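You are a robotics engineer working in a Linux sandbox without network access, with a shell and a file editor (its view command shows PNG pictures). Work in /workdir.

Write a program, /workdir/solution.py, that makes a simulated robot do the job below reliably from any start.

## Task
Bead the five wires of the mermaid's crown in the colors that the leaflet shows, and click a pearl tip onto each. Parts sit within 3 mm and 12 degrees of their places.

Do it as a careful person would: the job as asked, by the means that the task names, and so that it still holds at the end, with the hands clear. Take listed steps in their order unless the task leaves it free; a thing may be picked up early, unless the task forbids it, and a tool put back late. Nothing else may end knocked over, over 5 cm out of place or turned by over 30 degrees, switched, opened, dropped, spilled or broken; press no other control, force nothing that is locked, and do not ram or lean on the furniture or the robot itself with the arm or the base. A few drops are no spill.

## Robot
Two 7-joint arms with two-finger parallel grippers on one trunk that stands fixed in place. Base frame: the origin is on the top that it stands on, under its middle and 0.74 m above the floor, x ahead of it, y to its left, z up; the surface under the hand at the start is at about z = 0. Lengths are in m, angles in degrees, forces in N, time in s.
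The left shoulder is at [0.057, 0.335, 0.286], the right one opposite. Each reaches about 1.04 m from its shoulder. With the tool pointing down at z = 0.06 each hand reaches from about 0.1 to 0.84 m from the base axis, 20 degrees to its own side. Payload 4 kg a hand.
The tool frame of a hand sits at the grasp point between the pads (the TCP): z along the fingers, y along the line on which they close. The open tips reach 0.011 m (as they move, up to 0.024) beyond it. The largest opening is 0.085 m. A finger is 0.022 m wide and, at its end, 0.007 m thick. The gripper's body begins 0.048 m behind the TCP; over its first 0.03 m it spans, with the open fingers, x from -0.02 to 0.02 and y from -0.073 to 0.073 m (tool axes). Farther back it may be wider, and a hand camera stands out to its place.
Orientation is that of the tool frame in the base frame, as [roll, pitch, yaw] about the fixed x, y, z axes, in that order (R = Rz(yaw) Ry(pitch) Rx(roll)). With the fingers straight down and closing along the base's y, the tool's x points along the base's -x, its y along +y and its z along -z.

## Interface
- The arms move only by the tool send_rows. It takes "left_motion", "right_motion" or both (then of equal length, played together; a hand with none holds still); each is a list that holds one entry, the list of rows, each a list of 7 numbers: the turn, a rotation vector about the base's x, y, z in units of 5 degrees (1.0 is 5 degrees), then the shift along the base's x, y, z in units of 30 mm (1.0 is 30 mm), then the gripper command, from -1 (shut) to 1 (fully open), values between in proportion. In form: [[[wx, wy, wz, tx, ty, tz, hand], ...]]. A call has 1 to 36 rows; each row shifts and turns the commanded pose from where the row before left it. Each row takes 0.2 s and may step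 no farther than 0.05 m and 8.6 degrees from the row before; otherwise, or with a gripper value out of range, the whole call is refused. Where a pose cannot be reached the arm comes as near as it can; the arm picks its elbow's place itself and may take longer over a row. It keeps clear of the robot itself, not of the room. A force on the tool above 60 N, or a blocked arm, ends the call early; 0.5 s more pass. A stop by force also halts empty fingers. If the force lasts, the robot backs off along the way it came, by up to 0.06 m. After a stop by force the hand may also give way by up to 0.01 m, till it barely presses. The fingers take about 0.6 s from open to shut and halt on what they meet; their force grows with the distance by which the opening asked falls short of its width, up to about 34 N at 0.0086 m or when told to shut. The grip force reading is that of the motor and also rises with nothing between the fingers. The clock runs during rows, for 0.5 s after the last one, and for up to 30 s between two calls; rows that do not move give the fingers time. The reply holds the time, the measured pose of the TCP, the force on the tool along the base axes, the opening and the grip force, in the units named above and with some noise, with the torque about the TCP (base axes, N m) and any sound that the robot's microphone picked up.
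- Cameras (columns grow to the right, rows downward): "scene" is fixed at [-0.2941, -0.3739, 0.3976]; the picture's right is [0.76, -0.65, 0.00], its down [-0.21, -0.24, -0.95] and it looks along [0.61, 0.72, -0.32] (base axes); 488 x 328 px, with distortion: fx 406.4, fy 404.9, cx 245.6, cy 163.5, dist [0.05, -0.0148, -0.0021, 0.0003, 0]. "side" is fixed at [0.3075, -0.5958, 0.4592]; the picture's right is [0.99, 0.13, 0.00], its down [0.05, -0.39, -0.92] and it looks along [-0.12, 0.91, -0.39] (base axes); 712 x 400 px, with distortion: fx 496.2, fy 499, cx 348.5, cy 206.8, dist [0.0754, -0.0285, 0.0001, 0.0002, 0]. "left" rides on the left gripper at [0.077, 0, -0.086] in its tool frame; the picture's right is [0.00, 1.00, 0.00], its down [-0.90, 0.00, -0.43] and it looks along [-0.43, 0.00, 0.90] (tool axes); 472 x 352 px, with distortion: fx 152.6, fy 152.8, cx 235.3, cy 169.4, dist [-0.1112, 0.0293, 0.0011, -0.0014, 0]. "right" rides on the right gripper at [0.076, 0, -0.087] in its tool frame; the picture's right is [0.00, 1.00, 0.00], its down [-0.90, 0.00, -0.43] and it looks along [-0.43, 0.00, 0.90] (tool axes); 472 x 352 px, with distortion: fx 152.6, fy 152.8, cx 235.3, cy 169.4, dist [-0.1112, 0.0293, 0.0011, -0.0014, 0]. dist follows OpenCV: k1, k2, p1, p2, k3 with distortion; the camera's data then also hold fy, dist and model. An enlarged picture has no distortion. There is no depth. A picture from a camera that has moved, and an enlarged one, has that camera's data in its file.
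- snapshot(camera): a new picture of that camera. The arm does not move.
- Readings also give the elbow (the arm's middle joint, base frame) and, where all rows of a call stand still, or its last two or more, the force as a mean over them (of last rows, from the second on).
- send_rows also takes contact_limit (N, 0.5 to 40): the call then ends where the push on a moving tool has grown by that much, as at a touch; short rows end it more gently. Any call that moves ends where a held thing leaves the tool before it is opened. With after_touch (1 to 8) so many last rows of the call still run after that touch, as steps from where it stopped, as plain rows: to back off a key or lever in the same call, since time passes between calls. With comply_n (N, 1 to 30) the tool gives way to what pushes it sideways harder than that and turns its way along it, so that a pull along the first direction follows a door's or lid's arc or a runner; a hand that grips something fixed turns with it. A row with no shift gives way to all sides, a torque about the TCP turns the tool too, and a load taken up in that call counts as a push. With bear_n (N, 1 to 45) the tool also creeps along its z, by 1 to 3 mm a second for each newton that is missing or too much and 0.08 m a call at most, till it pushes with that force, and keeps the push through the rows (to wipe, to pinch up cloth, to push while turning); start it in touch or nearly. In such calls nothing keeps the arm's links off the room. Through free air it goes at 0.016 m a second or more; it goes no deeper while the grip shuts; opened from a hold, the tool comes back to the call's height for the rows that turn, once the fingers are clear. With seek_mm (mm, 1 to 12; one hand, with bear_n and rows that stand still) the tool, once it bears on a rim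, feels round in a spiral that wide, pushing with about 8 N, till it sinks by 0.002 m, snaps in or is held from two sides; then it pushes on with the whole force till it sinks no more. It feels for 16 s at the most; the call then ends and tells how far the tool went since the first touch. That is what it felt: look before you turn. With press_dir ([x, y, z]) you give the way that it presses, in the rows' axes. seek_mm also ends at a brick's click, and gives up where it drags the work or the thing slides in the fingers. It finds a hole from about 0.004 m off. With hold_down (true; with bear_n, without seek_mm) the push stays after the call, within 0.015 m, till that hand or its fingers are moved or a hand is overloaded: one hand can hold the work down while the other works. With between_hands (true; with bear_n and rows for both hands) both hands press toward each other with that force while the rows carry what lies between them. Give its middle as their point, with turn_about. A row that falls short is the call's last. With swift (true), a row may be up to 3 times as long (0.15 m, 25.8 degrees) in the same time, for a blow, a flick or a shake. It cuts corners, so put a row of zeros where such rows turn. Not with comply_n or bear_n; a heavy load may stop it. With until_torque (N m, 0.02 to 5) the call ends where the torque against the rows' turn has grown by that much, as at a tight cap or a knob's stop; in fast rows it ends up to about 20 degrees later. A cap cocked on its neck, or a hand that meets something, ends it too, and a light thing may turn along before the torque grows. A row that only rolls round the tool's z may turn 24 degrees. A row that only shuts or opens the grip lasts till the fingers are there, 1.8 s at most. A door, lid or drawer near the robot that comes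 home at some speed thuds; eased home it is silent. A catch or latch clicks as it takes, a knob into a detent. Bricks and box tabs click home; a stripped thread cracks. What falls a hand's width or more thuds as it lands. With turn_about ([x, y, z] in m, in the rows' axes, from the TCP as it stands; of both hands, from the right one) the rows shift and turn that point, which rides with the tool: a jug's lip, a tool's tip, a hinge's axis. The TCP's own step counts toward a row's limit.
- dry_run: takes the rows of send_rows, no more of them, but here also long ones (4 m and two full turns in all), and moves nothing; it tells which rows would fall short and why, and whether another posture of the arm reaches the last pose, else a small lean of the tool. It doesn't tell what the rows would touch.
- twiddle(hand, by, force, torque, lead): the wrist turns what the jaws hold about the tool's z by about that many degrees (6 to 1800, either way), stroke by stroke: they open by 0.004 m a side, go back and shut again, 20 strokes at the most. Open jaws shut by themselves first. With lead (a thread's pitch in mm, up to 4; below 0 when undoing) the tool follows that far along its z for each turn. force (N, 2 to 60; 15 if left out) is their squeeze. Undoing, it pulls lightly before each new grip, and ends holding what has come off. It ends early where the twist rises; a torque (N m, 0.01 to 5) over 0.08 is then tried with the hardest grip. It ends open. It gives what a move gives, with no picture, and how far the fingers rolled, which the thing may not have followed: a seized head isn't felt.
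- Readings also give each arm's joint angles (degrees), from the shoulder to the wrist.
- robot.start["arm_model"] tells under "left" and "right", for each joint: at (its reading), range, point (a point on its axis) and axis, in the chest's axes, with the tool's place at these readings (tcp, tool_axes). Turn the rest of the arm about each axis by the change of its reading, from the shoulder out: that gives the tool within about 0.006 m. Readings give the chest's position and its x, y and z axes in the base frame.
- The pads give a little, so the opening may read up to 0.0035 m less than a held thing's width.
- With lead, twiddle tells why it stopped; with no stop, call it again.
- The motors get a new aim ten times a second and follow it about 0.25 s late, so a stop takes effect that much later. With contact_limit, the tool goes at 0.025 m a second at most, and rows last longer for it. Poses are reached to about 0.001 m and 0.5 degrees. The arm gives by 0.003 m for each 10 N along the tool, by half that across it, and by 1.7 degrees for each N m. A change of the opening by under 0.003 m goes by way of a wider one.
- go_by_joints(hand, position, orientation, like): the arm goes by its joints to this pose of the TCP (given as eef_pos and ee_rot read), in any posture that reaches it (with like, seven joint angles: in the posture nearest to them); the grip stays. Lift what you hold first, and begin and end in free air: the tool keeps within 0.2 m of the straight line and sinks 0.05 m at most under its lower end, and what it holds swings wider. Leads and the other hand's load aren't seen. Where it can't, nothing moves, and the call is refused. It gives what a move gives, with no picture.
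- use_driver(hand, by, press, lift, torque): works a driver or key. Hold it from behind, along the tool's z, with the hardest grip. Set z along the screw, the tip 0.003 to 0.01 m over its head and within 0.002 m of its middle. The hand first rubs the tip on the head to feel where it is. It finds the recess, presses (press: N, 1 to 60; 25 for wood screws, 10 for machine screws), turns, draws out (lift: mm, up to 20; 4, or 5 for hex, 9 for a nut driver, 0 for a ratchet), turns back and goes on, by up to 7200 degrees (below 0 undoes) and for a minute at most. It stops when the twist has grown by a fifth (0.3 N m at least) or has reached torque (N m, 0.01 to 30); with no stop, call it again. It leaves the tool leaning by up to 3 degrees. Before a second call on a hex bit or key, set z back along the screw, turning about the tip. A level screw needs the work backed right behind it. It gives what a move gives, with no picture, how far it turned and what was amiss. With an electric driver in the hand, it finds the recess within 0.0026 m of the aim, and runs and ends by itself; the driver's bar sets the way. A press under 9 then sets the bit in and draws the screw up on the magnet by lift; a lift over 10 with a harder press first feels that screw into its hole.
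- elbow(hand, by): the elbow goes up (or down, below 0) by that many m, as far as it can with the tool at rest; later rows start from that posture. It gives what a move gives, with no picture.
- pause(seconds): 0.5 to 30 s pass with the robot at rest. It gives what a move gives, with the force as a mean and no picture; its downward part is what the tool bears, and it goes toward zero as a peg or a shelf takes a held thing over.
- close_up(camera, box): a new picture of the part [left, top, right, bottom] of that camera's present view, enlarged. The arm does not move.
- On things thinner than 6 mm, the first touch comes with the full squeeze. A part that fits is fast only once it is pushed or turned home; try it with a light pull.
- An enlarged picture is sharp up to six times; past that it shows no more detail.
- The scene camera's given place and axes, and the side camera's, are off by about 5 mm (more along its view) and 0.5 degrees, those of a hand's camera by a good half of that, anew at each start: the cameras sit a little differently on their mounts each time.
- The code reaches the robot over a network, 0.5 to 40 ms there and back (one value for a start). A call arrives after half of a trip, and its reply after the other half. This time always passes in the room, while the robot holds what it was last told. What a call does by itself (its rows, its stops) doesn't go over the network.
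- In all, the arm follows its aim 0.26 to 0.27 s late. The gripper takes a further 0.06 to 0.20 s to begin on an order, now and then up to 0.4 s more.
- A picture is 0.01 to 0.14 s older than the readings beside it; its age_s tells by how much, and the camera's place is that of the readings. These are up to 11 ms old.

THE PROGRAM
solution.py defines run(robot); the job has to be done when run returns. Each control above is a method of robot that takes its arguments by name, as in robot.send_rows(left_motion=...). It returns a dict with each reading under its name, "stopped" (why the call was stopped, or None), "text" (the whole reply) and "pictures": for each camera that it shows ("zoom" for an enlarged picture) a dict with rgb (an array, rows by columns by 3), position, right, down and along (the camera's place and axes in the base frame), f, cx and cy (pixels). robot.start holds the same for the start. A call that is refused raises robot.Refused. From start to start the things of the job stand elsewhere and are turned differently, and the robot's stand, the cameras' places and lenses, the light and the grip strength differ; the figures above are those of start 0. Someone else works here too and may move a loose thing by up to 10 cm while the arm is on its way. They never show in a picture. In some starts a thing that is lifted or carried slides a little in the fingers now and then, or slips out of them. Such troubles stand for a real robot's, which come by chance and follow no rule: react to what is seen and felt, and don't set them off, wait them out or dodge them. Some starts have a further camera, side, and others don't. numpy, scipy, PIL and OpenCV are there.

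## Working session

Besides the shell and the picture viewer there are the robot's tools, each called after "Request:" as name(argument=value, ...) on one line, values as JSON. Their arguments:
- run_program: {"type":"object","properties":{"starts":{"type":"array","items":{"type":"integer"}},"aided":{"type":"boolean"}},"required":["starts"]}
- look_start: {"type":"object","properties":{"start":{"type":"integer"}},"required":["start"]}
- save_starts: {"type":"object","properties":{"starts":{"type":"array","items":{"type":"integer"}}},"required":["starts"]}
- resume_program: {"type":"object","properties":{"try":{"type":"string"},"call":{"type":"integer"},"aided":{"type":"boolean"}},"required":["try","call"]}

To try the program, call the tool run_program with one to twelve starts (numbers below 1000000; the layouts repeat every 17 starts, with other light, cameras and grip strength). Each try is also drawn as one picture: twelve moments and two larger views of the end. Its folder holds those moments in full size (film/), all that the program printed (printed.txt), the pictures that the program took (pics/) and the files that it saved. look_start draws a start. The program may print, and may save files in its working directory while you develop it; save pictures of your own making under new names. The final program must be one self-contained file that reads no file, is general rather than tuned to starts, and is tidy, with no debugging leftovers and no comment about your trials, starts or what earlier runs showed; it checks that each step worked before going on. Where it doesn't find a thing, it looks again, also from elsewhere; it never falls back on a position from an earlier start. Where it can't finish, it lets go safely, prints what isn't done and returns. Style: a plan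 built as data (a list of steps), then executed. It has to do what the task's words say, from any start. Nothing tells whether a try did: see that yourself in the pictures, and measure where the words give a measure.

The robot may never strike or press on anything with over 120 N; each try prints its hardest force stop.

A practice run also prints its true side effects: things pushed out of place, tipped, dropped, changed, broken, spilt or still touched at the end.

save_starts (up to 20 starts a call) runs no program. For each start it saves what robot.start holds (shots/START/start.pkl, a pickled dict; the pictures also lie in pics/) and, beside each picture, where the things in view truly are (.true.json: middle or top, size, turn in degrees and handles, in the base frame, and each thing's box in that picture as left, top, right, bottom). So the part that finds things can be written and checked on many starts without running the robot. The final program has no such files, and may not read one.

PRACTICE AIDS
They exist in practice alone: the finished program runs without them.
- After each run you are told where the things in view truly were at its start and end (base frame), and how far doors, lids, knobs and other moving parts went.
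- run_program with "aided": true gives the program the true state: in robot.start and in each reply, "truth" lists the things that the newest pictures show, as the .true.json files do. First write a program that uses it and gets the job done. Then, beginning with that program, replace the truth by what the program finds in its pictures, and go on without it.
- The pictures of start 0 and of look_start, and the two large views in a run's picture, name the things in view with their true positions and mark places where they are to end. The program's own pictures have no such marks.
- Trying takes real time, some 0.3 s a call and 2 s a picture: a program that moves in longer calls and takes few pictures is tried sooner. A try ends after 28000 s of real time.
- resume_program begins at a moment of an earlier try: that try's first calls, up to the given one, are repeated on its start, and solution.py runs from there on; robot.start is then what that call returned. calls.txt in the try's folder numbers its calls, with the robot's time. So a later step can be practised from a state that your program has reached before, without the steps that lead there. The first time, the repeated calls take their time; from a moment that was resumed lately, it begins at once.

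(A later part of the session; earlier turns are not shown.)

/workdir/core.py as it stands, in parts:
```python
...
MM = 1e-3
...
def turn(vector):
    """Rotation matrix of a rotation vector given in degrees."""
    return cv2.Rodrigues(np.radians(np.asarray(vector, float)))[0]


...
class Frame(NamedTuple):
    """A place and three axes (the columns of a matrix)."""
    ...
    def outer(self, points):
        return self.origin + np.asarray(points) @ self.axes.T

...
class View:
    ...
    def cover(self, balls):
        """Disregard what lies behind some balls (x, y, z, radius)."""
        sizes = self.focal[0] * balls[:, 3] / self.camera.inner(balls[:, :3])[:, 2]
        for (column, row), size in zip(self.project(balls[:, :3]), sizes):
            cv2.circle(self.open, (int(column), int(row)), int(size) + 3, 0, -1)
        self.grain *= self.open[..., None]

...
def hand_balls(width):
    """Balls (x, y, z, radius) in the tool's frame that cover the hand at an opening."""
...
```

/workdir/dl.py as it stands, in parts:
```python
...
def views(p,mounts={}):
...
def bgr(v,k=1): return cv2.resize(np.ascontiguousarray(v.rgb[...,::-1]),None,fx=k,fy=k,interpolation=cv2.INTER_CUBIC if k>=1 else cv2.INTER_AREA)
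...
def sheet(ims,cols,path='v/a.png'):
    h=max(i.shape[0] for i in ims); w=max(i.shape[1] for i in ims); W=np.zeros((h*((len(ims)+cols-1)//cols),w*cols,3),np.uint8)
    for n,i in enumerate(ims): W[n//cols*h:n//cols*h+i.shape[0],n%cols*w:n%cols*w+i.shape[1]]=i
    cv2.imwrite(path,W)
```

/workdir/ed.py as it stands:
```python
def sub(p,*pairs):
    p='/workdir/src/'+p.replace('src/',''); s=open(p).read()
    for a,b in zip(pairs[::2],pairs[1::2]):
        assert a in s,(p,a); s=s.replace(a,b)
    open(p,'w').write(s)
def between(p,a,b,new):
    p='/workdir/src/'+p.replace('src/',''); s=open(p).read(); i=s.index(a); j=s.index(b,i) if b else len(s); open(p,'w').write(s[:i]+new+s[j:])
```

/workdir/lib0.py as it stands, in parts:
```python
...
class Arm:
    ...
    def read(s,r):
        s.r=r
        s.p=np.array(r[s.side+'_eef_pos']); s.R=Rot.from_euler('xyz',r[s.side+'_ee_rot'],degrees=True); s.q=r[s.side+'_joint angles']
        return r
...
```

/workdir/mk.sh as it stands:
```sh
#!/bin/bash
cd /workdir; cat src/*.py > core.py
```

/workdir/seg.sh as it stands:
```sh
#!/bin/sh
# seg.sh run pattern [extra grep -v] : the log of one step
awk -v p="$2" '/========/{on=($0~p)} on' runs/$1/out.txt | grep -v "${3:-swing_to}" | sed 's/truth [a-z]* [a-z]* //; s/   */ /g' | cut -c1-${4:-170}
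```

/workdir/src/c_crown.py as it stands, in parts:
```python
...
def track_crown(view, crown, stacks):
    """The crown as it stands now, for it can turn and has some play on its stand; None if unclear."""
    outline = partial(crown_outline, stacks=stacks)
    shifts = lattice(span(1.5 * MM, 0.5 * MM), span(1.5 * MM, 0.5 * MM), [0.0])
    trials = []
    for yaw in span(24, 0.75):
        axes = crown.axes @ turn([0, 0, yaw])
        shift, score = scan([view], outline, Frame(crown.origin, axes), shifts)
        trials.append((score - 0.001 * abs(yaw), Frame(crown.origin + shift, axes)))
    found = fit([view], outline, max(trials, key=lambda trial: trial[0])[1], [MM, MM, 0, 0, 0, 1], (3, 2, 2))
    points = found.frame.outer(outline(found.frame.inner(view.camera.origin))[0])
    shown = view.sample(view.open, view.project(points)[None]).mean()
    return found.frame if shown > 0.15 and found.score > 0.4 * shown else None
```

```bash
cd /workdir && ls runs | tail -12 && ./seg.sh 018_start45 'pearl' 'swing_to\|travel\|survey' 150 | grep -n 'mount\|feel_towards\|put_on\|!!\|track\|heard' | head -60
```

```text
016_start7
017_start7
018_start34
018_start35
018_start41
018_start43
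018_start44
018_start45
018_start47
018_start49
018_start50
018_start58
1:[390 586s] mount ======== pearl tip wire 0
4:[399 598s] feel_towards lim 4 touch False off [-0.3 -0.2 0.1] F[0.7, -0.4, -0.2] 
9:[406 605s] track_crown ok [326.1 216.7] az 170.0 shown 0.42 rel 0.74 moved [-0.4 -0.4] 0.1
10:[408 611s] feel_towards lim 5 touch True off [0. 0.2 3.4] F[-0.7, 0.1, -0.4] 
11:[409] heard: snap
12:[409 614s] feel_towards lim 14 touch True off [-0.3 0.3 10.1] F[-0.9, -0.6, 1.4] SNAP
14:[411 617s] put_on True probe 0.0
15:[411 617s] mount ======== pearl tip wire 1
18:[425 639s] feel_towards lim 4 touch False off [-0.1 -0.2 -0. ] F[0.4, -0.3, -0.4] 
23:[432 645s] track_crown ok [325.8 217.2] az 169.9 shown 0.83 rel 0.59 moved [-0.3 0.5] -0.1
24:[434 650s] feel_towards lim 5 touch True off [-0.2 -0.2 6.3] F[0.2, 0.0, -1.2] 
25:[435 652s] put_on False probe 0.0
27:[437 652s] track_crown ok [326.1 217.2] az 169.6 shown 0.83 rel 0.67 moved [ 0.4 -0.1] -0.3
28:[439 657s] feel_towards lim 5 touch True off [-0.1 -0. 6.7] F[0.9, 0.1, -0.6] 
29:[440 658s] put_on False probe 0.0
31:[442 658s] track_crown ok [326.4 217. ] az 169.5 shown 0.83 rel 0.67 moved [ 0.3 -0.1] -0.1
32:[444 663s] feel_towards lim 5 touch True off [ 0.4 -0.1 6.4] F[0.9, -1.1, -1.0] 
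33:[445 665s] put_on False probe -1.3000000000000003
35:[447 665s] track_crown ok [325.4 217.1] az 169.5 shown 0.83 rel 0.58 moved [-1. 0.] -0.1
36:[449 670s] feel_towards lim 5 touch True off [-0.7 0.6 6.7] F[-0.4, 0.5, -0.1] 
37:[450 672s] put_on False probe 1.3000000000000003
40:[454 678s] feel_towards lim 3 touch False off [ 0.1 -0. -0.1] F[-0.7, -0.4, 0.4] 
41:[455 680s] feel_towards lim 3 touch True off [ 0.5 -0.3 3.1] F[0.2, -1.0, 0.8] 
45:[467 697s] feel_towards lim 4 touch False off [0.2 0.1 0.1] F[0.3, 0.1, 0.4] 
50:[474 703s] track_crown ok [326.1 216.9] az 169.7 shown 0.65 rel 0.60 moved [ 0.7 -0.1] 0.2
51:[476 708s] feel_towards lim 5 touch True off [ 0.2 -0.3 6.2] F[-0.1, -0.7, 0.0] 
52:[477 710s] put_on False probe 0.0
54:[479 710s] track_crown ok [326.4 216.7] az 169.9 shown 0.65 rel 0.57 moved [ 0.3 -0.2] 0.2
55:[481 714s] feel_towards lim 5 touch True off [-0.3 0.3 6.6] F[0.0, 0.1, -1.2] 
56:[482 716s] put_on False probe 0.0
58:[484 716s] track_crown ok [325.9 216.5] az 169.6 shown 0.66 rel 0.61 moved [-0.5 -0.1] -0.3
59:[486 721s] feel_towards lim 5 touch True off [ 0.5 -0.2 6.5] F[0.3, -1.7, -0.9] 
60:[487 723s] put_on False probe -1.3000000000000003
62:[489 723s] track_crown ok [326.1 217.5] az 170.8 shown 0.66 rel 0.60 moved [0.2 0.9] 1.1
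63:[491 728s] feel_towards lim 5 touch True off [0.2 0.4 6.3] F[-0.8, -0.2, -0.8] 
64:[492 730s] put_on False probe 1.3000000000000003
67:[496 736s] feel_towards lim 3 touch False off [0.1 0. 0.2] F[-0.3, 0.2, -0.8] 
68:[497 738s] feel_towards lim 3 touch True off [0.4 0. 3. ] F[0.1, 0.2, 0.8] 
72:[509 754s] feel_towards lim 4 touch False off [-0.2 -0.2 -0.1] F[0.5, -0.1, -0.9] 
77:[516 760s] track_crown ok [326.8 217.1] az 170.7 shown 0.64 rel 0.63 moved [ 0.7 -0.4] -0.0
78:[518 764s] feel_towards lim 5 touch True off [-0.3 0.2 7. ] F[0.0, -0.3, 0.4] 
79:[519 766s] put_on False probe 0.0
81:[521 766s] track_crown ok [326.8 216.9] az 171.4 shown 0.64 rel 0.61 moved [ 0. -0.2] 0.7
82:[523 771s] feel_towards lim 5 touch True off [-0.2 -0.2 6.2] F[-0.5, 0.1, -0.4] 
83:[524 772s] put_on False probe 0.0
85:[526 772s] track_crown ok [326.1 216.7] az 171.1 shown 0.66 rel 0.65 moved [-0.7 -0.2] -0.3
86:[528 778s] feel_towards lim 5 touch True off [ 0.1 -0.3 6.4] F[0.7, -0.4, -0.9] 
87:[529 779s] put_on False probe -1.3000000000000003
89:[531 779s] track_crown ok [326. 217.3] az 171.4 shown 0.65 rel 0.67 moved [-0.1 0.6] 0.3
90:[533 784s] feel_towards lim 5 touch True off [-0.5 0.3 6.7] F[0.0, 0.4, -1.2] 
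91:[534 786s] put_on False probe 1.3000000000000003
94:[538 792s] feel_towards lim 3 touch False off [0.2 0. 0.1] F[-0.4, 0.6, 0.2] 
95:[539 794s] feel_towards lim 3 touch True off [0.1 0.1 3.2] F[0.1, -0.4, 0.6] 
99:[551 810s] feel_towards lim 4 touch False off [ 0. -0.1 0.2] F[0.2, 0.7, 0.2] 
104:[558 816s] track_crown ok [326.5 217. ] az 171.3 shown 0.63 rel 0.65 moved [ 0.5 -0.4] -0.1
105:[560 821s] feel_towards lim 5 touch True off [ 0.6 -0.7 3.8] F[1.1, -0.4, -0.5] 
106:[561] heard: snap
107:[561 824s] feel_towards lim 14 touch True off [-0. -0.5 9.6] F[-0.5, 0.5, -0.4] SNAP
109:[563 827s] put_on True probe 0.0
110:[563 827s] mount ======== pearl tip wire 2
```

```bash
cd /workdir && cat src/b_vision.py | sed -n 1,170p
```

```text
# ---------------------------------------------------------------- pictures and outline fitting

def camera_frame(picture):
    axes = np.column_stack([picture[name] for name in ("right", "down", "along")])
    return Frame(np.array(picture["position"], float), Rotation.from_matrix(axes).as_matrix())


class View:
    """A picture with the place of its camera, and its edges."""

    def __init__(self, picture, camera=None):
        self.rgb = np.asarray(picture["rgb"])
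        self.camera = camera or camera_frame(picture)
        self.focal = np.array([picture["f"], picture.get("fy", picture["f"])])
        self.middle = np.array([picture["cx"], picture["cy"]])
        self.bend = picture.get("dist", (0.0, 0.0))[:2]
        colour = self.rgb.astype(np.float32)
        light = cv2.blur(cv2.blur(colour.mean(2), (61, 61)), (61, 61))
        self.even = cv2.GaussianBlur(colour, (0, 0), 0.9) / (light[..., None] + 25)
        down, right = np.gradient(self.even - cv2.GaussianBlur(self.even, (0, 0), 2.0), axis=(0, 1))
        xx, yy, xy = (cv2.GaussianBlur(t.sum(2), (0, 0), 1.0)
                      for t in (right * right, down * down, right * down))
        self.grain = np.dstack([xx - yy, 2 * xy]) / (xx + yy + 0.018 ** 2)[..., None]
        self.open = np.pad(np.ones(np.array(light.shape) - 6, np.float32), 3)

    def project(self, points, camera=None):
        seen = (camera or self.camera).inner(points)
        flat = np.clip(seen[..., :2] / np.maximum(seen[..., 2:], 1e-3), -2.5, 2.5)
        if any(self.bend):
            spread = (flat ** 2).sum(-1, keepdims=True)
            flat = flat * np.maximum(1 + self.bend[0] * spread + self.bend[1] * spread ** 2, 0.5)
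        return flat * self.focal + self.middle

    def point_at(self, pixel, height):
        """Where the ray through a pixel of an enlarged picture meets a level plane."""
        ray = self.camera.axes @ np.append((pixel - self.middle) / self.focal, 1)
        return self.camera.origin + ray * (height - self.camera.origin[2]) / ray[2]

    def shows(self, pixels, margin=3):
        size = np.array(self.rgb.shape[1::-1])
        return ((pixels > margin) & (pixels < size - 1 - margin)).all(-1)

    @staticmethod
    def sample(image, pixels):
        return cv2.remap(image, pixels.astype(np.float32), None, cv2.INTER_LINEAR)

    def cover(self, balls):
        """Disregard what lies behind some balls (x, y, z, radius)."""
        sizes = self.focal[0] * balls[:, 3] / self.camera.inner(balls[:, :3])[:, 2]
        for (column, row), size in zip(self.project(balls[:, :3]), sizes):
            cv2.circle(self.open, (int(column), int(row)), int(size) + 3, 0, -1)
        self.grain *= self.open[..., None]

    def levelled(self, height, cell):
        """The same picture as if taken straight down, with square cells on a level plane."""
        corners = lattice(*([0, size] for size in self.rgb.shape[1::-1]))
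        plan = np.array([self.point_at(corner, height) - self.camera.origin for corner in corners])
        low, high = np.clip(plan.min(0), -0.5, 0.5), np.clip(plan.max(0), -0.5, 0.5)
        xs, ys = np.meshgrid(np.arange(low[0], high[0], cell), np.arange(high[1], low[1], -cell))
        pixels = self.project(self.camera.origin + np.dstack([xs, ys, np.full_like(xs, low[2])]))
        rgb = cv2.remap(self.rgb, pixels.astype(np.float32), None, cv2.INTER_LINEAR,
                        borderMode=cv2.BORDER_REPLICATE)
        picture = dict(rgb=rgb, f=-low[2] / cell, cx=-low[0] / cell, cy=high[1] / cell)
        return View(picture, Frame(self.camera.origin, tool_axes(0, 0))), self.shows(pixels)

    def normals(self, points, tangents):
        along = self.project(points + 0.1 * MM * unit(tangents)) - self.project(points)
        return unit(along[:, ::-1] * [1, -1] + 1e-12)

    def agreement(self, points, tangents, shifts):
        """For each shift of an outline, how well the picture's edges run along it (-1 to 1)."""
        x, y = self.normals(points, tangents).T
        wanted = np.column_stack([x * x - y * y, 2 * x * y])
        blocks = np.array_split(shifts, 1 + len(shifts) * len(points) // 100000)
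        return np.concatenate([
            (self.sample(self.grain, self.project(points + block[:, None])) * wanted).sum(2).mean(1)
            for block in blocks])

    def edges(self, pixels, normals, reach):
        """The edge nearest to each pixel along its normal, and how clear that edge is."""
        steps = np.arange(-reach - 1, reach + 1.01, 0.5)
        line = self.sample(self.even, pixels[:, None] + normals[:, None] * steps[:, None])
        slope, steps = np.linalg.norm(line[:, 2:] - line[:, :-2], axis=2), steps[2:-2]
        before, here, after = slope[:, :-2], slope[:, 1:-1], slope[:, 2:]
        peaks = (here >= after) & (here > before)
        best = np.argmax(peaks * np.sqrt(here) * np.exp(-(steps / reach) ** 2), 1)
        a, b, c = (side[np.arange(len(best)), best] for side in (before, here, after))
        offset = steps[best] + 0.25 * np.clip((a - c) / np.minimum(a - 2 * b + c, -1e-9), -1, 1)
        clear = peaks.any(1) * self.sample(self.open, pixels[None])[0] * b ** 2 / (b ** 2 + 0.02 ** 2)
        return pixels + normals * offset[:, None], clear


class Fit(NamedTuple):
    frame: Frame
    score: float
    mount_change: np.ndarray


def scan(views, outline, frame, shifts):
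    """The shift of a shape that suits the views best, and how well it does."""
    total = 0
    for view in views:
        points, tangents = outline(frame.inner(view.camera.origin))
        total = total + view.agreement(frame.outer(points), tangents @ frame.axes.T, shifts)
    return shifts[np.argmax(total)], total.max() / len(views)


def fit(views, outline, frame, leeway, reaches, shifts=None):
    """Draw a shape's outline onto the edges in the views, starting from a frame.

    The leeway tells how far the shape (six numbers) and the camera's mount (six more, if
    given) may be off.  Shifts, one for each view, tell where to begin the search in it.
    """
    leeway = np.pad(np.asarray(leeway, float), (0, 12 - len(leeway)))
    free = np.eye(12)[leeway > 0] * leeway
    change = np.zeros(len(free))

    def drawn(view, points, change):
        values = change @ free
        return view.project(frame.nudged(values[:6]).outer(points), view.camera.nudged(values[6:]))

    def misses(marks, change):
        return np.concatenate([((drawn(view, points, change) - found) * normals).sum(1)
                               for view, points, normals, found, _ in marks])

    for reach in reaches:
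        marks, now = [], frame.nudged((change @ free)[:6])
        for index, view in enumerate(views):
            points, tangents = outline(now.inner(view.camera.origin))
            normals = view.normals(now.outer(points), tangents @ now.axes.T)
            if shifts is None:
                found, clear = view.edges(drawn(view, points, change), normals, reach)
            else:
                found, clear = view.project(now.outer(points) + shifts[index]), np.ones(len(points))
            marks.append((view, points, normals, found, clear))
        clear = np.concatenate([mark[4] for mark in marks])
        miss = misses(marks, change)
        slopes = np.column_stack([(misses(marks, change + step) - miss) / 1e-3
                                  for step in 1e-3 * np.eye(len(change))])
        step, doubt = np.zeros(len(change)), (0.3 + 0.2 * reach if shifts is None else 1e3)
        for _ in range(6):
            weighted = slopes.T * clear / (1 + ((miss + slopes @ step) / doubt) ** 2) ** 2
            step = -np.linalg.solve(weighted @ slopes + np.eye(len(step)), weighted @ miss + change)
        change, shifts = change + step, None
    score = np.mean(clear * np.exp(-misses(marks, change) ** 2))
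    return Fit(frame.nudged((change @ free)[:6]), float(score), (change @ free)[6:])


def ring(radius, height, angles):
    """Points and tangents on a level circle."""
    return radius * heading(angles) + height * UP, heading(angles + 90)


def line(start, end, count):
    return np.linspace(start, end, count), np.tile(np.subtract(end, start), (count, 1))


def joined(pieces):
    return tuple(np.vstack(column) for column in zip(*pieces))
```

```bash
cd /workdir && grep -n 'mount ====\|UNCLEAR\|!!' runs/018_start45/out.txt | tail -22 | cut -c1-170; cat dl.py
```

```text
1084:[1453 2098s]    track_crown UNCLEAR [326.7 216.8] az 153.8 shown 0.87 rel 0.31 moved [-0.8  0.3] -15.5
1086:[1456 2101s]    track_crown UNCLEAR [325.3 215.7] az 174.5 shown 0.77 rel 0.23 moved [-2.1 -0.9] 5.2
1088:[1459 2105s]    track_crown UNCLEAR [326.3 216.5] az 151.5 shown 0.74 rel 0.21 moved [-1.1 -0. ] -17.7
1089:[1459 2105s] !! sits_on Mishap('the crown does not show clearly')
1093:[1463 2108s] mount ======== pearl tip wire 4
1100:[1472 2123s]    track_crown UNCLEAR [327.2 217.9] az 166.5 shown 0.78 rel 0.20 moved [-0.3  1.4] -2.8
1102:[1475 2126s]    track_crown UNCLEAR [326.7 217.1] az 153.9 shown 0.86 rel 0.34 moved [-0.8  0.5] -15.4
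1104:[1478 2129s]    track_crown UNCLEAR [328.3 215.3] az 174.2 shown 0.75 rel 0.18 moved [ 0.9 -1.2] 4.9
1106:[1481 2132s]    track_crown UNCLEAR [325.9 217.6] az 151.7 shown 0.73 rel 0.19 moved [-1.6  1.1] -17.6
1107:[1481 2132s] !! sits_on Mishap('the crown does not show clearly')
1111:[1485 2136s] mount ======== pearl tip wire 4
1118:[1494 2150s]    track_crown UNCLEAR [326.1 218.5] az 167.3 shown 0.75 rel 0.21 moved [-1.4  2. ] -2.0
1120:[1497 2153s]    track_crown UNCLEAR [326.7 216.8] az 153.8 shown 0.86 rel 0.33 moved [-0.8  0.2] -15.4
1123:[1501 2158s]    track_crown UNCLEAR [326.4 216. ] az 175.1 shown 0.76 rel 0.22 moved [-1.1 -0.6] 5.8
1125:[1504 2161s]    track_crown UNCLEAR [325.8 217.5] az 152.9 shown 0.74 rel 0.19 moved [-1.7  1. ] -16.3
1126:[1504 2161s] !! sits_on Mishap('the crown does not show clearly')
1130:[1508 2164s] mount ======== pearl tip wire 4
1137:[1517 2178s]    track_crown UNCLEAR [326.2 218.2] az 166.8 shown 0.76 rel 0.20 moved [-1.3  1.6] -2.5
1139:[1520 2182s]    track_crown UNCLEAR [326.5 216.8] az 153.4 shown 0.87 rel 0.32 moved [-1.   0.2] -15.8
1141:[1523 2185s]    track_crown UNCLEAR [325.8 215.7] az 175.6 shown 0.78 rel 0.21 moved [-1.6 -0.9] 6.4
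1143:[1526 2188s]    track_crown UNCLEAR [325.9 218.3] az 167.9 shown 0.72 rel 0.17 moved [-1.6  1.8] -1.4
1144:[1526 2188s] !! sits_on Mishap('the crown does not show clearly')
import pickle
from core import *
np.set_printoptions(precision=4,suppress=True,linewidth=170)
def calls(p):
    f=open(p+'/calls.pkl','rb'); L=[]
    try:
        while 1: L.append(pickle.load(f))
    except Exception: return L
class Rb: pass
def views(p,mounts={}):
    C=calls(p); rb=Rb(); rb.start=C[0][2]; A={s:Arm(rb,s) for s in('left','right')}; out=[]
    for s,m in mounts.items(): A[s].mount=A[s].mount.nudged(m)
    for i,(n,k,r) in enumerate(C[1:],1):
        if 'left_eef_pos' in r and n!='dry_run':
            for a in A.values(): a.note(r)
        if n in('close_up','snapshot'):
            a=A[k['camera']]; pic=r['pictures']['zoom' if n=='close_up' else a.side]
            v=View(pic,a.tool.carry(a.mount)); v.side=a.side; v.call=i; v.zoom=v.focal[0]/a.lens.focal[0]; v.pose=a.pose; v.tool=a.tool; v.opening=a.opening; out.append(v)
    return out,A,C
def bgr(v,k=1): return cv2.resize(np.ascontiguousarray(v.rgb[...,::-1]),None,fx=k,fy=k,interpolation=cv2.INTER_CUBIC if k>=1 else cv2.INTER_AREA)
def dots(im,uv,k=1,col=(0,0,255),r=1):
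    for u in uv: cv2.circle(im,tuple(np.round((u+.5)*k-.5).astype(int)),r,col,-1)
    return im
def sheet(ims,cols,path='v/a.png'):
    h=max(i.shape[0] for i in ims); w=max(i.shape[1] for i in ims); W=np.zeros((h*((len(ims)+cols-1)//cols),w*cols,3),np.uint8)
    for n,i in enumerate(ims): W[n//cols*h:n//cols*h+i.shape[0],n%cols*w:n%cols*w+i.shape[1]]=i
    cv2.imwrite(path,W)
```

```bash
cd /workdir && n=$(grep -n 'UNCLEAR' runs/018_start45/out.txt | head -1 | cut -d: -f1); sed -n "$((n-22)),$((n+3))p" runs/018_start45/out.txt | grep -v 'travel' | sed 's/truth [a-z]* [a-z]* //; s/   */ /g' | cut -c1-150
```

```text
[597 873s] put_on False probe 1.3000000000000003
[597 873s] put_aside 
[599 876s] take_first a free spot: cost 3.13 (0.360 0.120 0.026 y0 p-8) w24 wire=False
[601 880s] feel_towards lim 3 touch False off [-0. -0.1 -0.1] F[0.4, -0.4, -0.2] 
[602 882s] feel_towards lim 3 touch True off [-0.7 0.1 2.8] F[0.6, -0.4, 1.1] 
[604 885s] set_width 23.9 -> 24.5
[611 891s] measure_part 2 views pearl tip at [358.7 120.8 8.9] ax [0. 0. 1.] s0.70 tilt 0 moved [-0.6 0.6 -1.8] err [-0.3 -0.2 -0.1]
[613 894s] take_first the pearl tip: cost 0.45 (0.359 0.121 0.027 y330 p-8) w24 wire=False
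[614 898s] feel_towards lim 4 touch False off [0.2 0. 0.1] F[1.2, 0.3, -0.1] 
[615 899s] set_width 0.0 -> 13.8
[617 901s] measure_held pearl tip at [ 1.9 -0. 17.9] ax [-0.13 0.01 -0.99] s0.58 change [-0.3 -0. -0.6] err [-0.5 0.5 0.2]
[619 904s] take_first put down the pearl tip: cost 0.22 (0.275 0.224 0.115 y330 p-7) w21 wire=True
[620 904s] measure_held pearl tip at [ 1.9 -0. 17.9] ax [-0.15 0.01 -0.99] s0.66 change [-0. 0. -0.] err [-0.1 -0.2 0.6]
[621 904s] track_crown ok [326.1 216.9] az 171.3 shown 0.61 rel 0.68 moved [ 1. -0.2] -0.4
[623 909s] feel_towards lim 5 touch True off [-0.3 0.2 6.1] F[0.0, -0.1, -1.0] 
[624 910s] put_on False probe 0.0
[625 910s] measure_held pearl tip at [ 2. -0.1 17.6] ax [-0.15 0.03 -0.99] s0.66 change [ 0.1 -0.1 -0.3] err [-0.6 -0. 1.4]
[626 910s] track_crown UNCLEAR [326.3 218.4] az 174.1 shown 0.62 rel 0.25 moved [0.2 1.5] 2.7
[629 914s] track_crown ok [327.9 216.2] az 169.4 shown 0.76 rel 0.66 moved [ 1.8 -0.7] -1.9
```

```bash
cd /workdir && cat > t_lift.py <<'E'
from dl import *
V,A,C=views('runs/018_start45')
vs=[v for v in V if 620<=v.call<=660 and 2.5<v.zoom<3.5]
print([(v.call,round(v.pose.z,3)) for v in vs])
sheet([cv2.resize(bgr(v),(472,352)) for v in vs[:6]],3)
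E
python t_lift.py; grep -n '^\[6[2-9][0-9]' runs/018_start45/out.txt | grep 'track_crown\|feel\|put_on' | sed 's/   */ /g' | cut -c1-140 | head -24
```

```text
[(621, np.float64(0.14)), (626, np.float64(0.141)), (629, np.float64(0.18)), (637, np.float64(0.142)), (642, np.float64(0.141)), (645, np.float64(0.18)), (648, np.float64(0.176)), (651, np.float64(0.177))]
475:[621 904s] track_crown ok [326.1 216.9] az 171.3 shown 0.61 rel 0.68 moved [ 1. -0.2] -0.4
476:[623 909s] feel_towards lim 5 touch True off [-0.3 0.2 6.1] F[0.0, -0.1, -1.0] 
477:[624 910s] put_on False probe 0.0
479:[626 910s] track_crown UNCLEAR [326.3 218.4] az 174.1 shown 0.62 rel 0.25 moved [0.2 1.5] 2.7
481:[629 914s] track_crown ok [327.9 216.2] az 169.4 shown 0.76 rel 0.66 moved [ 1.8 -0.7] -1.9
485:[634 921s] feel_towards lim 5 touch True off [-0.3 0.7 6.5] F[-2.5, 0.3, 1.1] 
486:[635 923s] put_on False probe 0.0
488:[637 923s] track_crown ok [327.5 216.6] az 169.2 shown 0.72 rel 0.62 moved [-0.5 0.4] -0.2
489:[639 928s] feel_towards lim 5 touch True off [ 0.6 -0.2 6.6] F[-0.8, 0.2, -0.8] 
490:[640 929s] put_on False probe -1.3000000000000003
492:[642 929s] track_crown UNCLEAR [328.3 214.5] az -172.9 shown 0.78 rel 0.22 moved [ 0.8 -2. ] 17.9
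494:[645 934s] track_crown UNCLEAR [326.1 215.8] az 156.8 shown 0.86 rel 0.20 moved [-1.4 -0.7] -12.4
496:[648 937s] track_crown UNCLEAR [325.7 216.5] az 168.2 shown 0.72 rel 0.25 moved [-1.7 -0.1] -1.1
498:[651 940s] track_crown UNCLEAR [325.8 218.1] az 178.5 shown 0.76 rel 0.21 moved [-1.6 1.6] 9.2
504:[655 947s] feel_towards lim 3 touch False off [ 0.2 0. -0.1] F[-0.2, 0.5, -0.5] 
505:[656 949s] feel_towards lim 3 touch True off [0.2 0.3 2.6] F[-1.0, -0.9, 0.7] 
518:[678 986s] feel_towards lim 4 touch False off [-0.5 0.1 -0.3] F[0.3, 0.0, 0.1] 
525:[687 998s] track_crown UNCLEAR [326.9 215.4] az 169.6 shown 0.75 rel 0.24 moved [-0.6 -1.2] 0.4
527:[690 1000s] track_crown UNCLEAR [329.1 218. ] az -175.2 shown 1.00 rel 0.24 moved [1.6 1.4] 15.5
529:[693 1005s] track_crown UNCLEAR [326.5 217.7] az 174.6 shown 1.00 rel 0.24 moved [-1. 1.1] 5.4
532:[698 1012s] track_crown UNCLEAR [326.3 217.8] az 161.2 shown 1.00 rel 0.22 moved [-1.1 1.2] -8.1
```

View /workdir/v/a.png

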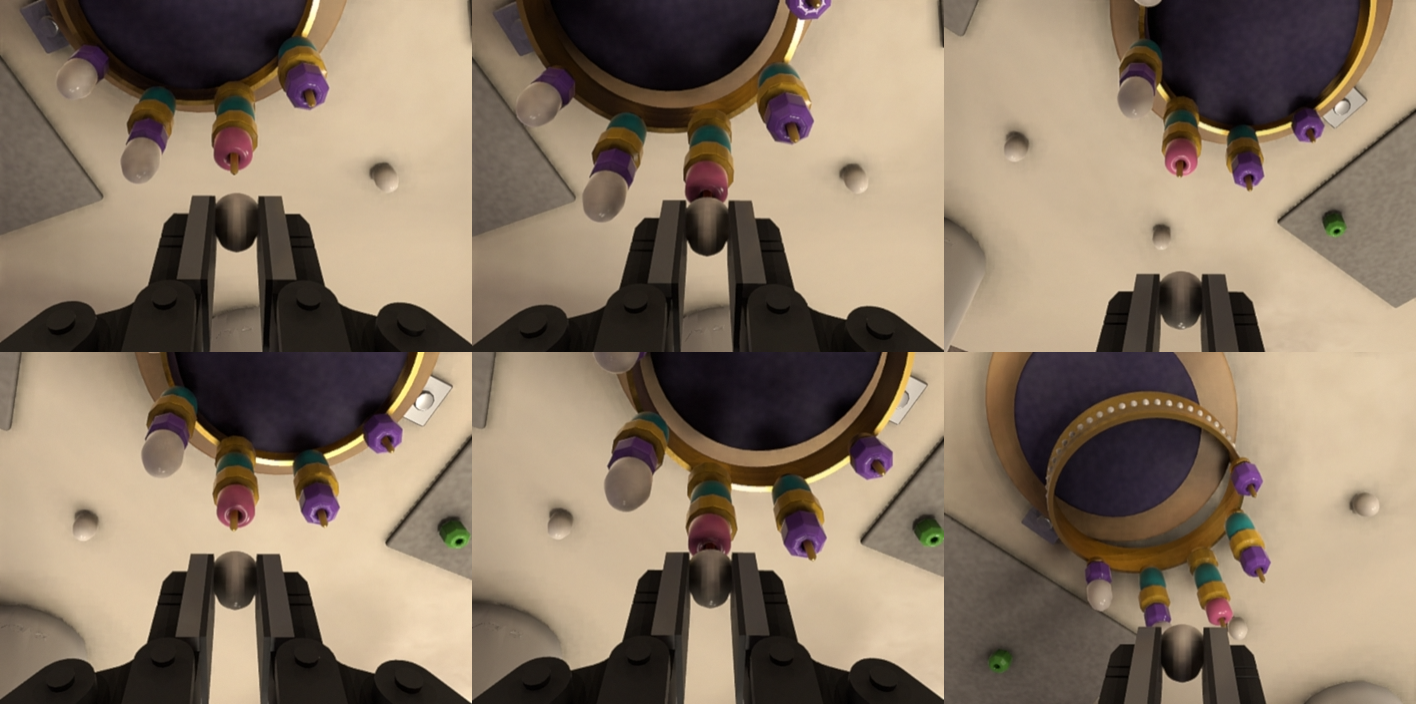

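```bash
cd /workdir && python - <<'E'
from ed import *
sub('c_crown.py','''    """The crown as it stands now, for it can turn and has some play on its stand; None if unclear."""''',
'''    """The crown as it stands now, for it can turn and has some play on its stand."""''',
'''    return found.frame if shown > 0.15 and found.score > 0.4 * shown else None''',
'''    return found._replace(score=found.score / shown if shown > 0.15 else 0.0)''')
E
./mk.sh; cat > t_lift.py <<'E'
from dl import *
V,A,C=views('runs/018_start45')
import re
L=open('runs/018_start45/out.txt').read()
m=re.search(r'measure_crown.*mount \[(.*?)\]',L); mc=np.array([float(x) for x in m.group(1).split()])/[1e3,1e3,1e3,1,1,1]; print(mc)
V,A,C=views('runs/018_start45',{'left':mc})
K={k.name.split()[0]:k for k in KINDS}
st=[[K['purple'],K['pearl']],[K['teal'],K['yellow'],K['purple'],K['pearl']],[K['yellow'],K['teal'],K['yellow'],K['pink']],[K['teal'],K['yellow'],K['purple']],[K['purple']]]
for v in V:
    if v.call in(621,626,637,642):
        b=hand_balls(round(v.opening,3)); b=b[b[:,2]>-.07]; b=np.vstack([b,[0.002,0,0.018,.01]]); v.cover(np.column_stack([v.tool.outer(b[:,:3]),b[:,3]]))
        print(v.call,[(r,round(track_crown(v,Frame(np.array([.3265,.2168,.04+r*MM]),turn([0,0,170.5])),st).score,2)) for r in(-8,0,4,8,12,16,20,24,28)])
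E
python t_lift.py; n=$(grep -n '!!' runs/018_start58/out.txt | grep -n 'slipped' | head -3); echo "$n" | cut -c1-150
```

```text
1:172:[244 386s] !! swing_to Mishap('the teal bead has slipped from the fingertips')bash:  6832 Killed                     python t_lift.py
```

```bash
cd /workdir && n=$(grep -n 'REFUSED' runs/018_start58/out.txt | head -1 | cut -d: -f1); sed -n "$((n-12)),$((n+8))p" runs/018_start58/out.txt | sed 's/truth [a-z]* [a-z]* //; s/   */ /g' | cut -c1-200
```

```text
[233 364s] travel r (0.420 -0.330 0.660 y0 p45) elbow 5 q[0, -15, 0, 69, 0, 81, 0]
[233 364s] travel NO ROUTE (0.308 0.049 0.052 y-98 p60) from l (0.411 0.260 0.659 y-12 p45) elbow 60 q[36, -16, 12, 69, 11, 82, -8]
[233 364s] travel NO ROUTE (0.307 0.043 0.053 y-98 p55) from l (0.411 0.260 0.659 y-12 p45) elbow 60 q[36, -16, 12, 69, 11, 82, -8]
[235 366s] travel l (0.412 0.255 0.660 y-12 p45) elbow 55 q[36, -16, 11, 69, 11, 82, -8]
[237 371s] travel r (0.307 0.047 0.056 y82 p-30) elbow 62 q[53, 57, -18, 72, 22, 82, 4]
[237 371s] take_first the teal bead: cost 4.48 (0.307 0.047 0.027 y82 p-30) w26 wire=False
[238 374s] feel_towards lim 4 touch False off [-0.2 0.1 0.5] F[0.5, 0.4, 0.5] 
[239 375s] set_width 0.0 -> 15.6
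[241 377s] measure_held teal bead at [ 0.2 -0. 23.1] ax [-0.85 0. 0.52] s0.51 change [-0.3 -0. -1. ] err [-0.2 0.7 1. ]
[244] STOP stopped (right hand): the held thing left the tool; the commanded pose is now the measured one
[244 386s] !! swing_to Mishap('the teal bead has slipped from the fingertips')
[244 386s] recover 
[244] REFUSED send_rows row 1 steps farther than a row can; nothing moved
[244 386s] !! recover Refused('row 1 steps farther than a row can; nothing moved')
[244 386s] mount ======== teal bead wire 2
[244 386s] put_aside 
[244 386s] travel NO ROUTE (0.220 0.200 0.052 y90 p58) from r (0.205 0.251 0.063 y59 p28) elbow 68 q[68, 42, -7, 106, -23, 1, 6]
[244 386s] travel NO ROUTE (0.180 0.240 0.052 y90 p58) from r (0.205 0.251 0.063 y59 p28) elbow 68 q[68, 42, -7, 106, -23, 1, 6]
[244 386s] travel NO ROUTE (0.270 0.223 0.052 y60 p58) from r (0.205 0.251 0.063 y59 p28) elbow 68 q[68, 42, -7, 106, -23, 1, 6]
[244 386s] travel NO ROUTE (0.230 0.263 0.052 y60 p58) from r (0.205 0.251 0.063 y59 p28) elbow 68 q[68, 42, -7, 106, -23, 1, 6]
[244 386s] travel NO ROUTE (0.240 0.260 0.052 y90 p58) from r (0.205 0.251 0.063 y59 p28) elbow 68 q[68, 42, -7, 106, -23, 1, 6]
```

```bash
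cd /workdir && sed -i 's/^def views(p,mounts={}):/def views(p,mounts={},only=None):/; s/        if n in(.close_up.,.snapshot.):/        if n in("close_up","snapshot") and (only is None or i in only):/' dl.py && sed -i '/^V,A,C=views(.runs\/018_start45.)$/d; s/{.left.:mc})/{"left":mc},(621,626,637,642))/' t_lift.py && python t_lift.py; cat src/d_things.py | sed -n 1,215p
```

```text
[-0.0001  0.0013 -0.0003 -0.02    0.28   -0.25  ]

# ---------------------------------------------------------------- beads and pearl tips
# A part's frame lies in its middle, with z along its hole and towards a tip's point.

class Kind:
    """A sort of part.

    Ink is the saturation above which the leaflet draws it as new rather than faded.  Its
    shape is given as rings of (radius, height) in mm.
    """

    def __init__(self, name, hue, ink, facets, rings, two_ended=True):
        self.name, self.hue, self.ink, self.facets, self.two_ended = name, hue, ink, facets, two_ended
        rings = np.array(rings + [(r, -z) for r, z in rings if two_ended]) * MM
        self.corners = np.vstack([ring(r, z, np.arange(facets) * 360 / facets)[0] for r, z in rings])
        self.radius, self.height = rings[:, 0].max(), np.ptp(rings[:, 1])

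    def outline(self, eye):
        towards = unit(eye)
        across = unit(np.cross(towards, np.eye(3)[np.argmin(abs(towards))]))
        rays = self.corners - eye
        flat = rays @ np.column_stack([across, np.cross(towards, across)]) / (rays @ towards)[:, None]
        order = cv2.convexHull(flat.astype(np.float32), returnPoints=False)[:, 0]
        order = np.append(order, order[0])
        length = np.append(0, np.cumsum(np.linalg.norm(np.diff(flat[order], axis=0), axis=1)))
        marks, hull = (np.arange(64) + 0.5) / 64 * length[-1], self.corners[order]
        pieces = [(np.column_stack([np.interp(marks, length, column) for column in hull.T]),
                   np.diff(hull, axis=0)[np.searchsorted(length, marks) - 1])]
        if towards[2] < -0.5 or (towards[2] > 0.5 and self.two_ended):
            mouth = np.sign(towards[2]) * (self.height / 2 - 0.6 * MM)
            pieces.append(ring(2.3 * MM, mouth, np.arange(0, 360, 30.0)))
        return joined(pieces)

    def spins(self):
        """The turns about its hole that are worth telling apart."""
        return (0, 180 / self.facets) if self.facets < 20 else (0,)


BEADS = [Kind("purple bead", 263, 0.35, 8, [(5, 7), (7.5, 4.05)]),
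         Kind("teal bead", 189, 0.43, 32, [(5.85, 8), (7.3, 5.5), (7.95, 3), (8, 0.5)]),
         Kind("yellow bead", 45, 0.47, 12, [(6.8, 5), (9, 4.05)]),
         Kind("pink bead", 325, 0.3, 32, [(4.5, 6), (5.95, 5.2), (6.9, 4), (7, 2)]),
         Kind("green bead", 115, 0.42, 32, [(4.5, 6), (5.95, 5.2), (6.9, 4), (7, 2)])]
PEARL_TIP = Kind("pearl tip", None, None, 32, [(5, -9), (6.6, -7), (6.85, -4), (6.9, -1), (6.2, 2),
                                         (5.05, 5), (2.5, 7.6), (0.4, 9)], two_ended=False)
PART_LEVEL = 8 * MM


@dataclass(eq=False)
class Part:
    """A part in the room or in the tool's frame, and how well its outline was seen there."""
    kind: Kind
    frame: Frame
    score: float = 1.0

    @property
    def middle(self):
        return self.frame.origin

    @property
    def axis(self):
        return self.frame.axes[:, 2]

    @property
    def tilt(self):
        rise = abs(self.axis[2]) if self.kind.two_ended else self.axis[2]
        return np.degrees(np.arccos(np.clip(rise, -1, 1)))

    @property
    def stands(self):
        return self.tilt < 13

    def extent(self, direction):
        """How far it reaches from its middle in a direction."""
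        return float(np.max(self.kind.corners @ (self.frame.axes.T @ direction)))

    def carried_by(self, tool):
        return replace(self, frame=tool.carry(self.frame))

    def relative_to(self, tool):
        return replace(self, frame=tool.relative(self.frame))


def hue_and_depth(rgb, white):
    """Hue in degrees and saturation from 0 to 1, once the camera's colour cast is taken out."""
    hsv = cv2.cvtColor((rgb / white).astype(np.float32).reshape(-1, 1, 3), cv2.COLOR_RGB2HSV)
    return hsv[:, 0, 0].reshape(rgb.shape[:-1]), hsv[:, 0, 1].reshape(rgb.shape[:-1])


def white_of(view):
    pixels = view.rgb.reshape(-1, 3).astype(float)
    return np.median(pixels[pixels.sum(1) >= np.percentile(pixels.sum(1), 70)], axis=0)


def kind_by_colour(view, middle, white):
    """The sort of part that has the colour seen round a point, or None."""
    spots = middle + lattice(span(4 * MM, MM), span(4 * MM, MM), [0.0]) @ view.camera.axes.T
    colours = view.sample(view.rgb, view.project(spots)[None])[0] / white
    deepest = np.argsort(np.ptp(colours, axis=1))[len(colours) // 2:]
    hue, depth = hue_and_depth(colours[deepest].mean(0), 1.0)
    if depth < 0.22:
        return PEARL_TIP if colours.mean() > 0.3 else None
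    return next((kind for kind in BEADS if abs(wrap(hue - kind.hue)) < 17), None)


def hole_shown(view, part):
    """How plainly the hole shows where the part should turn it to the camera, from 0 to 1."""
    facing = unit(part.frame.inner(view.camera.origin))[2]
    if not (facing < -0.3 or (facing > 0.3 and part.kind.two_ended)):
        return 0.0
    angles, end = np.arange(0, 360, 20.0), np.sign(facing) * part.kind.height / 2
    hole, face = (view.sample(view.even, view.project(part.frame.outer(
        np.vstack([ring(radius * MM, share * end, angles)[0] for radius in radii])))[None])[0]
        for radii, share in (((0.7, 1.4), 0.9), ((3.2, 3.8), 1.0)))
    usual = np.median(face, axis=0)
    inside, around = (np.linalg.norm(colours - usual, axis=1) / np.linalg.norm(usual)
                      for colours in (hole, face))
    return float(np.clip((np.percentile(inside, 30) - np.percentile(around, 40)) / 0.25, 0, 1))


def settle_part(views, guess, shifts, leeway):
    """Fit a part to the views, after trying the given shifts of the guess."""
    kind = guess.kind
    pixel = np.linalg.norm(guess.middle - views[0].camera.origin) / views[0].focal[0]
    middle = guess.middle + scan(views, kind.outline, guess.frame, shifts)[0]
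    fits = (fit(views, kind.outline, Frame(middle, guess.frame.axes @ turn([0, 0, spin])), leeway,
                np.array([1.0, 0.75, 0.6, 0.5]) * max(2.5, 0.9 * MM / pixel))
            for spin in kind.spins())
    best = max(fits, key=lambda found: found.score)
    return Part(kind, best.frame, best.score)


def measure_part(views, guess):
    """The place and attitude of a loose part, from close views out of different directions."""
    def holes(part):
        return np.mean([hole_shown(view, part) for view in views])

    def settled(middle, axes, reach):
        shifts = lattice(span(reach, 0.75 * MM), span(reach, 0.75 * MM), span(reach, 1.5 * MM))
        return settle_part(views, Part(kind, Frame(middle, axes)), shifts,
                           [2 * MM] * 3 + [8, 8, 10] + [0.3 * MM] * 2)

    kind, best = guess.kind, guess
    tilts = [(25, 60), (55, 30), (90, 20)] + ([] if kind.two_ended else [(110, 20), (135, 30)])
    attitudes = [turn(tilt * heading(way)) for tilt, step in tilts for way in range(0, 360, step)]
    for _ in range(2):
        start = best.middle
        best = settled(start, np.eye(3), 9 * MM)
        if best.score < 0.6 or not best.stands or (kind.two_ended and holes(best) < 0.9):
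            best = max([best] + [settled(best.middle, axes, 3 * MM) for axes in attitudes],
                       key=lambda part: part.score + 0.15 * holes(part) + 0.04 * part.stands)
        if apart(best.middle, start) < 7 * MM:
            break
    return replace(best, frame=Frame(best.middle, np.eye(3))) if best.stands else best


def measure_held(view, tool, held):
    """How a part sits between the fingers, given in the tool's frame like the guess.

    One view tells little of its distance, so a shift is put down mostly to a slide along the
    fingers, and a lean is believed only where it shows clearly.
    """
    slide = np.array([[1 / 3, 0, 1], [0, 1, 0]])
    shifts = lattice(span(9 * MM, 0.5 * MM), span(MM, 0.5 * MM)) @ slide @ tool.axes.T

    def trial(lean):
        guess = Part(held.kind, tool.carry(Frame(held.middle, turn([0, lean, 0]) @ held.frame.axes)))
        found = settle_part([view], guess, shifts, [0.1 * MM] * 3 + [2, 2, 10])
        change = 0.012 * np.linalg.norm(found.middle - guess.middle) / MM + 0.002 * abs(lean)
        return found.score + 0.15 * hole_shown(view, found) - change - (0.1 if lean else 0), found

    return max(map(trial, span(36, 9)), key=lambda entry: entry[0])[1].relative_to(tool)


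def stands_alone(view, part, white):
    """False for a round detail of something larger that has the part's colour."""
    if part.kind is PEARL_TIP:
        return True
    around = part.middle + ring(part.kind.radius + 5 * MM, 0, np.arange(0, 360, 10.0))[0]
    hue, depth = hue_and_depth(view.sample(view.rgb, view.project(around)[None])[0], white)
    return np.mean((abs(wrap(hue - part.kind.hue)) < 20) & (depth > 0.3)) < 0.15


def spot_parts(view, white, floor, in_sight):
    """The parts on a level floor, seen from above.  in_sight tells which points lie open to view."""
    cell = 0.7 * MM
    plan, shown = view.levelled(floor + PART_LEVEL, cell)
    across, down = np.meshgrid(span(11 * MM, cell), span(11 * MM, cell))
    weight = np.exp(-((np.hypot(across, down) - 7.5 * MM) / (1.2 * MM)) ** 2)
    twice = 2 * np.arctan2(down, across)
    roundness = sum(cv2.filter2D(plan.grain[..., index], -1, weight * wave(twice) / weight.sum())
                    for index, wave in enumerate((np.cos, np.sin)))
    inside = cv2.erode(shown.astype(np.uint8), np.ones((25, 25)), borderValue=0) > 0
    peaks = (roundness == cv2.dilate(roundness, np.ones((21, 21)))) & (roundness > 0.27) & inside
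    shifts = lattice(span(5 * MM, cell), span(5 * MM, cell), [0.0])
    parts = []
    for row, column in np.argwhere(peaks):
        middle = plan.point_at(np.array([column, row]), floor + PART_LEVEL)
        kind = kind_by_colour(view, middle, white)
        if kind:
            part = settle_part([view], Part(kind, Frame(middle, np.eye(3))), shifts, [2 * MM, 2 * MM])
            part.score = (part.score + roundness[row, column]) / 2
            if (part.score > 0.39 and in_sight(part.middle) and kind_by_colour(view, part.middle, white) is kind
                    and (floor or stands_alone(view, part, white))):
                parts.append(part)
    return parts


def surface_at(view, points, white):
    """For points on the table: whether something coloured shows there, and whether it is bare."""
    pixels = view.project(points)[None]
    colour = view.sample(cv2.medianBlur(view.rgb, 7), pixels)[0]
    coloured = (hue_and_depth(colour, white)[1] > 0.35) & ((colour / white).max(1) > 0.25)
    edges = cv2.dilate(cv2.blur(np.linalg.norm(view.grain, axis=2), (7, 7)), np.ones((17, 17)))
    return coloured, ~coloured & (view.sample(edges, pixels)[0] < 0.3)Traceback (most recent call last):
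  File "/workdir/t_lift.py", line 6, in <module>
    K={k.name.split()[0]:k for k in KINDS}
                                    ^^^^^
NameError: name 'KINDS' is not defined
```

```bash
cd /workdir && sed -i 's/for k in KINDS/for k in BEADS+[PEARL_TIP]/' t_lift.py && python t_lift.py
```

```text
[-0.0001  0.0013 -0.0003 -0.02    0.28   -0.25  ]
621 [(-8, np.float32(0.45)), (0, np.float32(0.65)), (4, np.float32(0.43)), (8, np.float32(0.28)), (12, np.float32(0.16)), (16, np.float32(0.16)), (20, np.float32(0.15)), (24, np.float32(0.17)), (28, np.float32(0.17))]
626 [(-8, np.float32(0.17)), (0, np.float32(0.26)), (4, np.float32(0.29)), (8, np.float32(0.29)), (12, np.float32(0.33)), (16, np.float32(0.42)), (20, np.float32(0.45)), (24, np.float32(0.36)), (28, np.float32(0.31))]
637 [(-8, np.float32(0.42)), (0, np.float32(0.59)), (4, np.float32(0.4)), (8, np.float32(0.23)), (12, np.float32(0.16)), (16, np.float32(0.15)), (20, np.float32(0.17)), (24, np.float32(0.16)), (28, np.float32(0.14))]
642 [(-8, np.float32(0.24)), (0, np.float32(0.29)), (4, np.float32(0.25)), (8, np.float32(0.29)), (12, np.float32(0.35)), (16, np.float32(0.39)), (20, np.float32(0.5)), (24, np.float32(0.29)), (28, np.float32(0.25))]
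```

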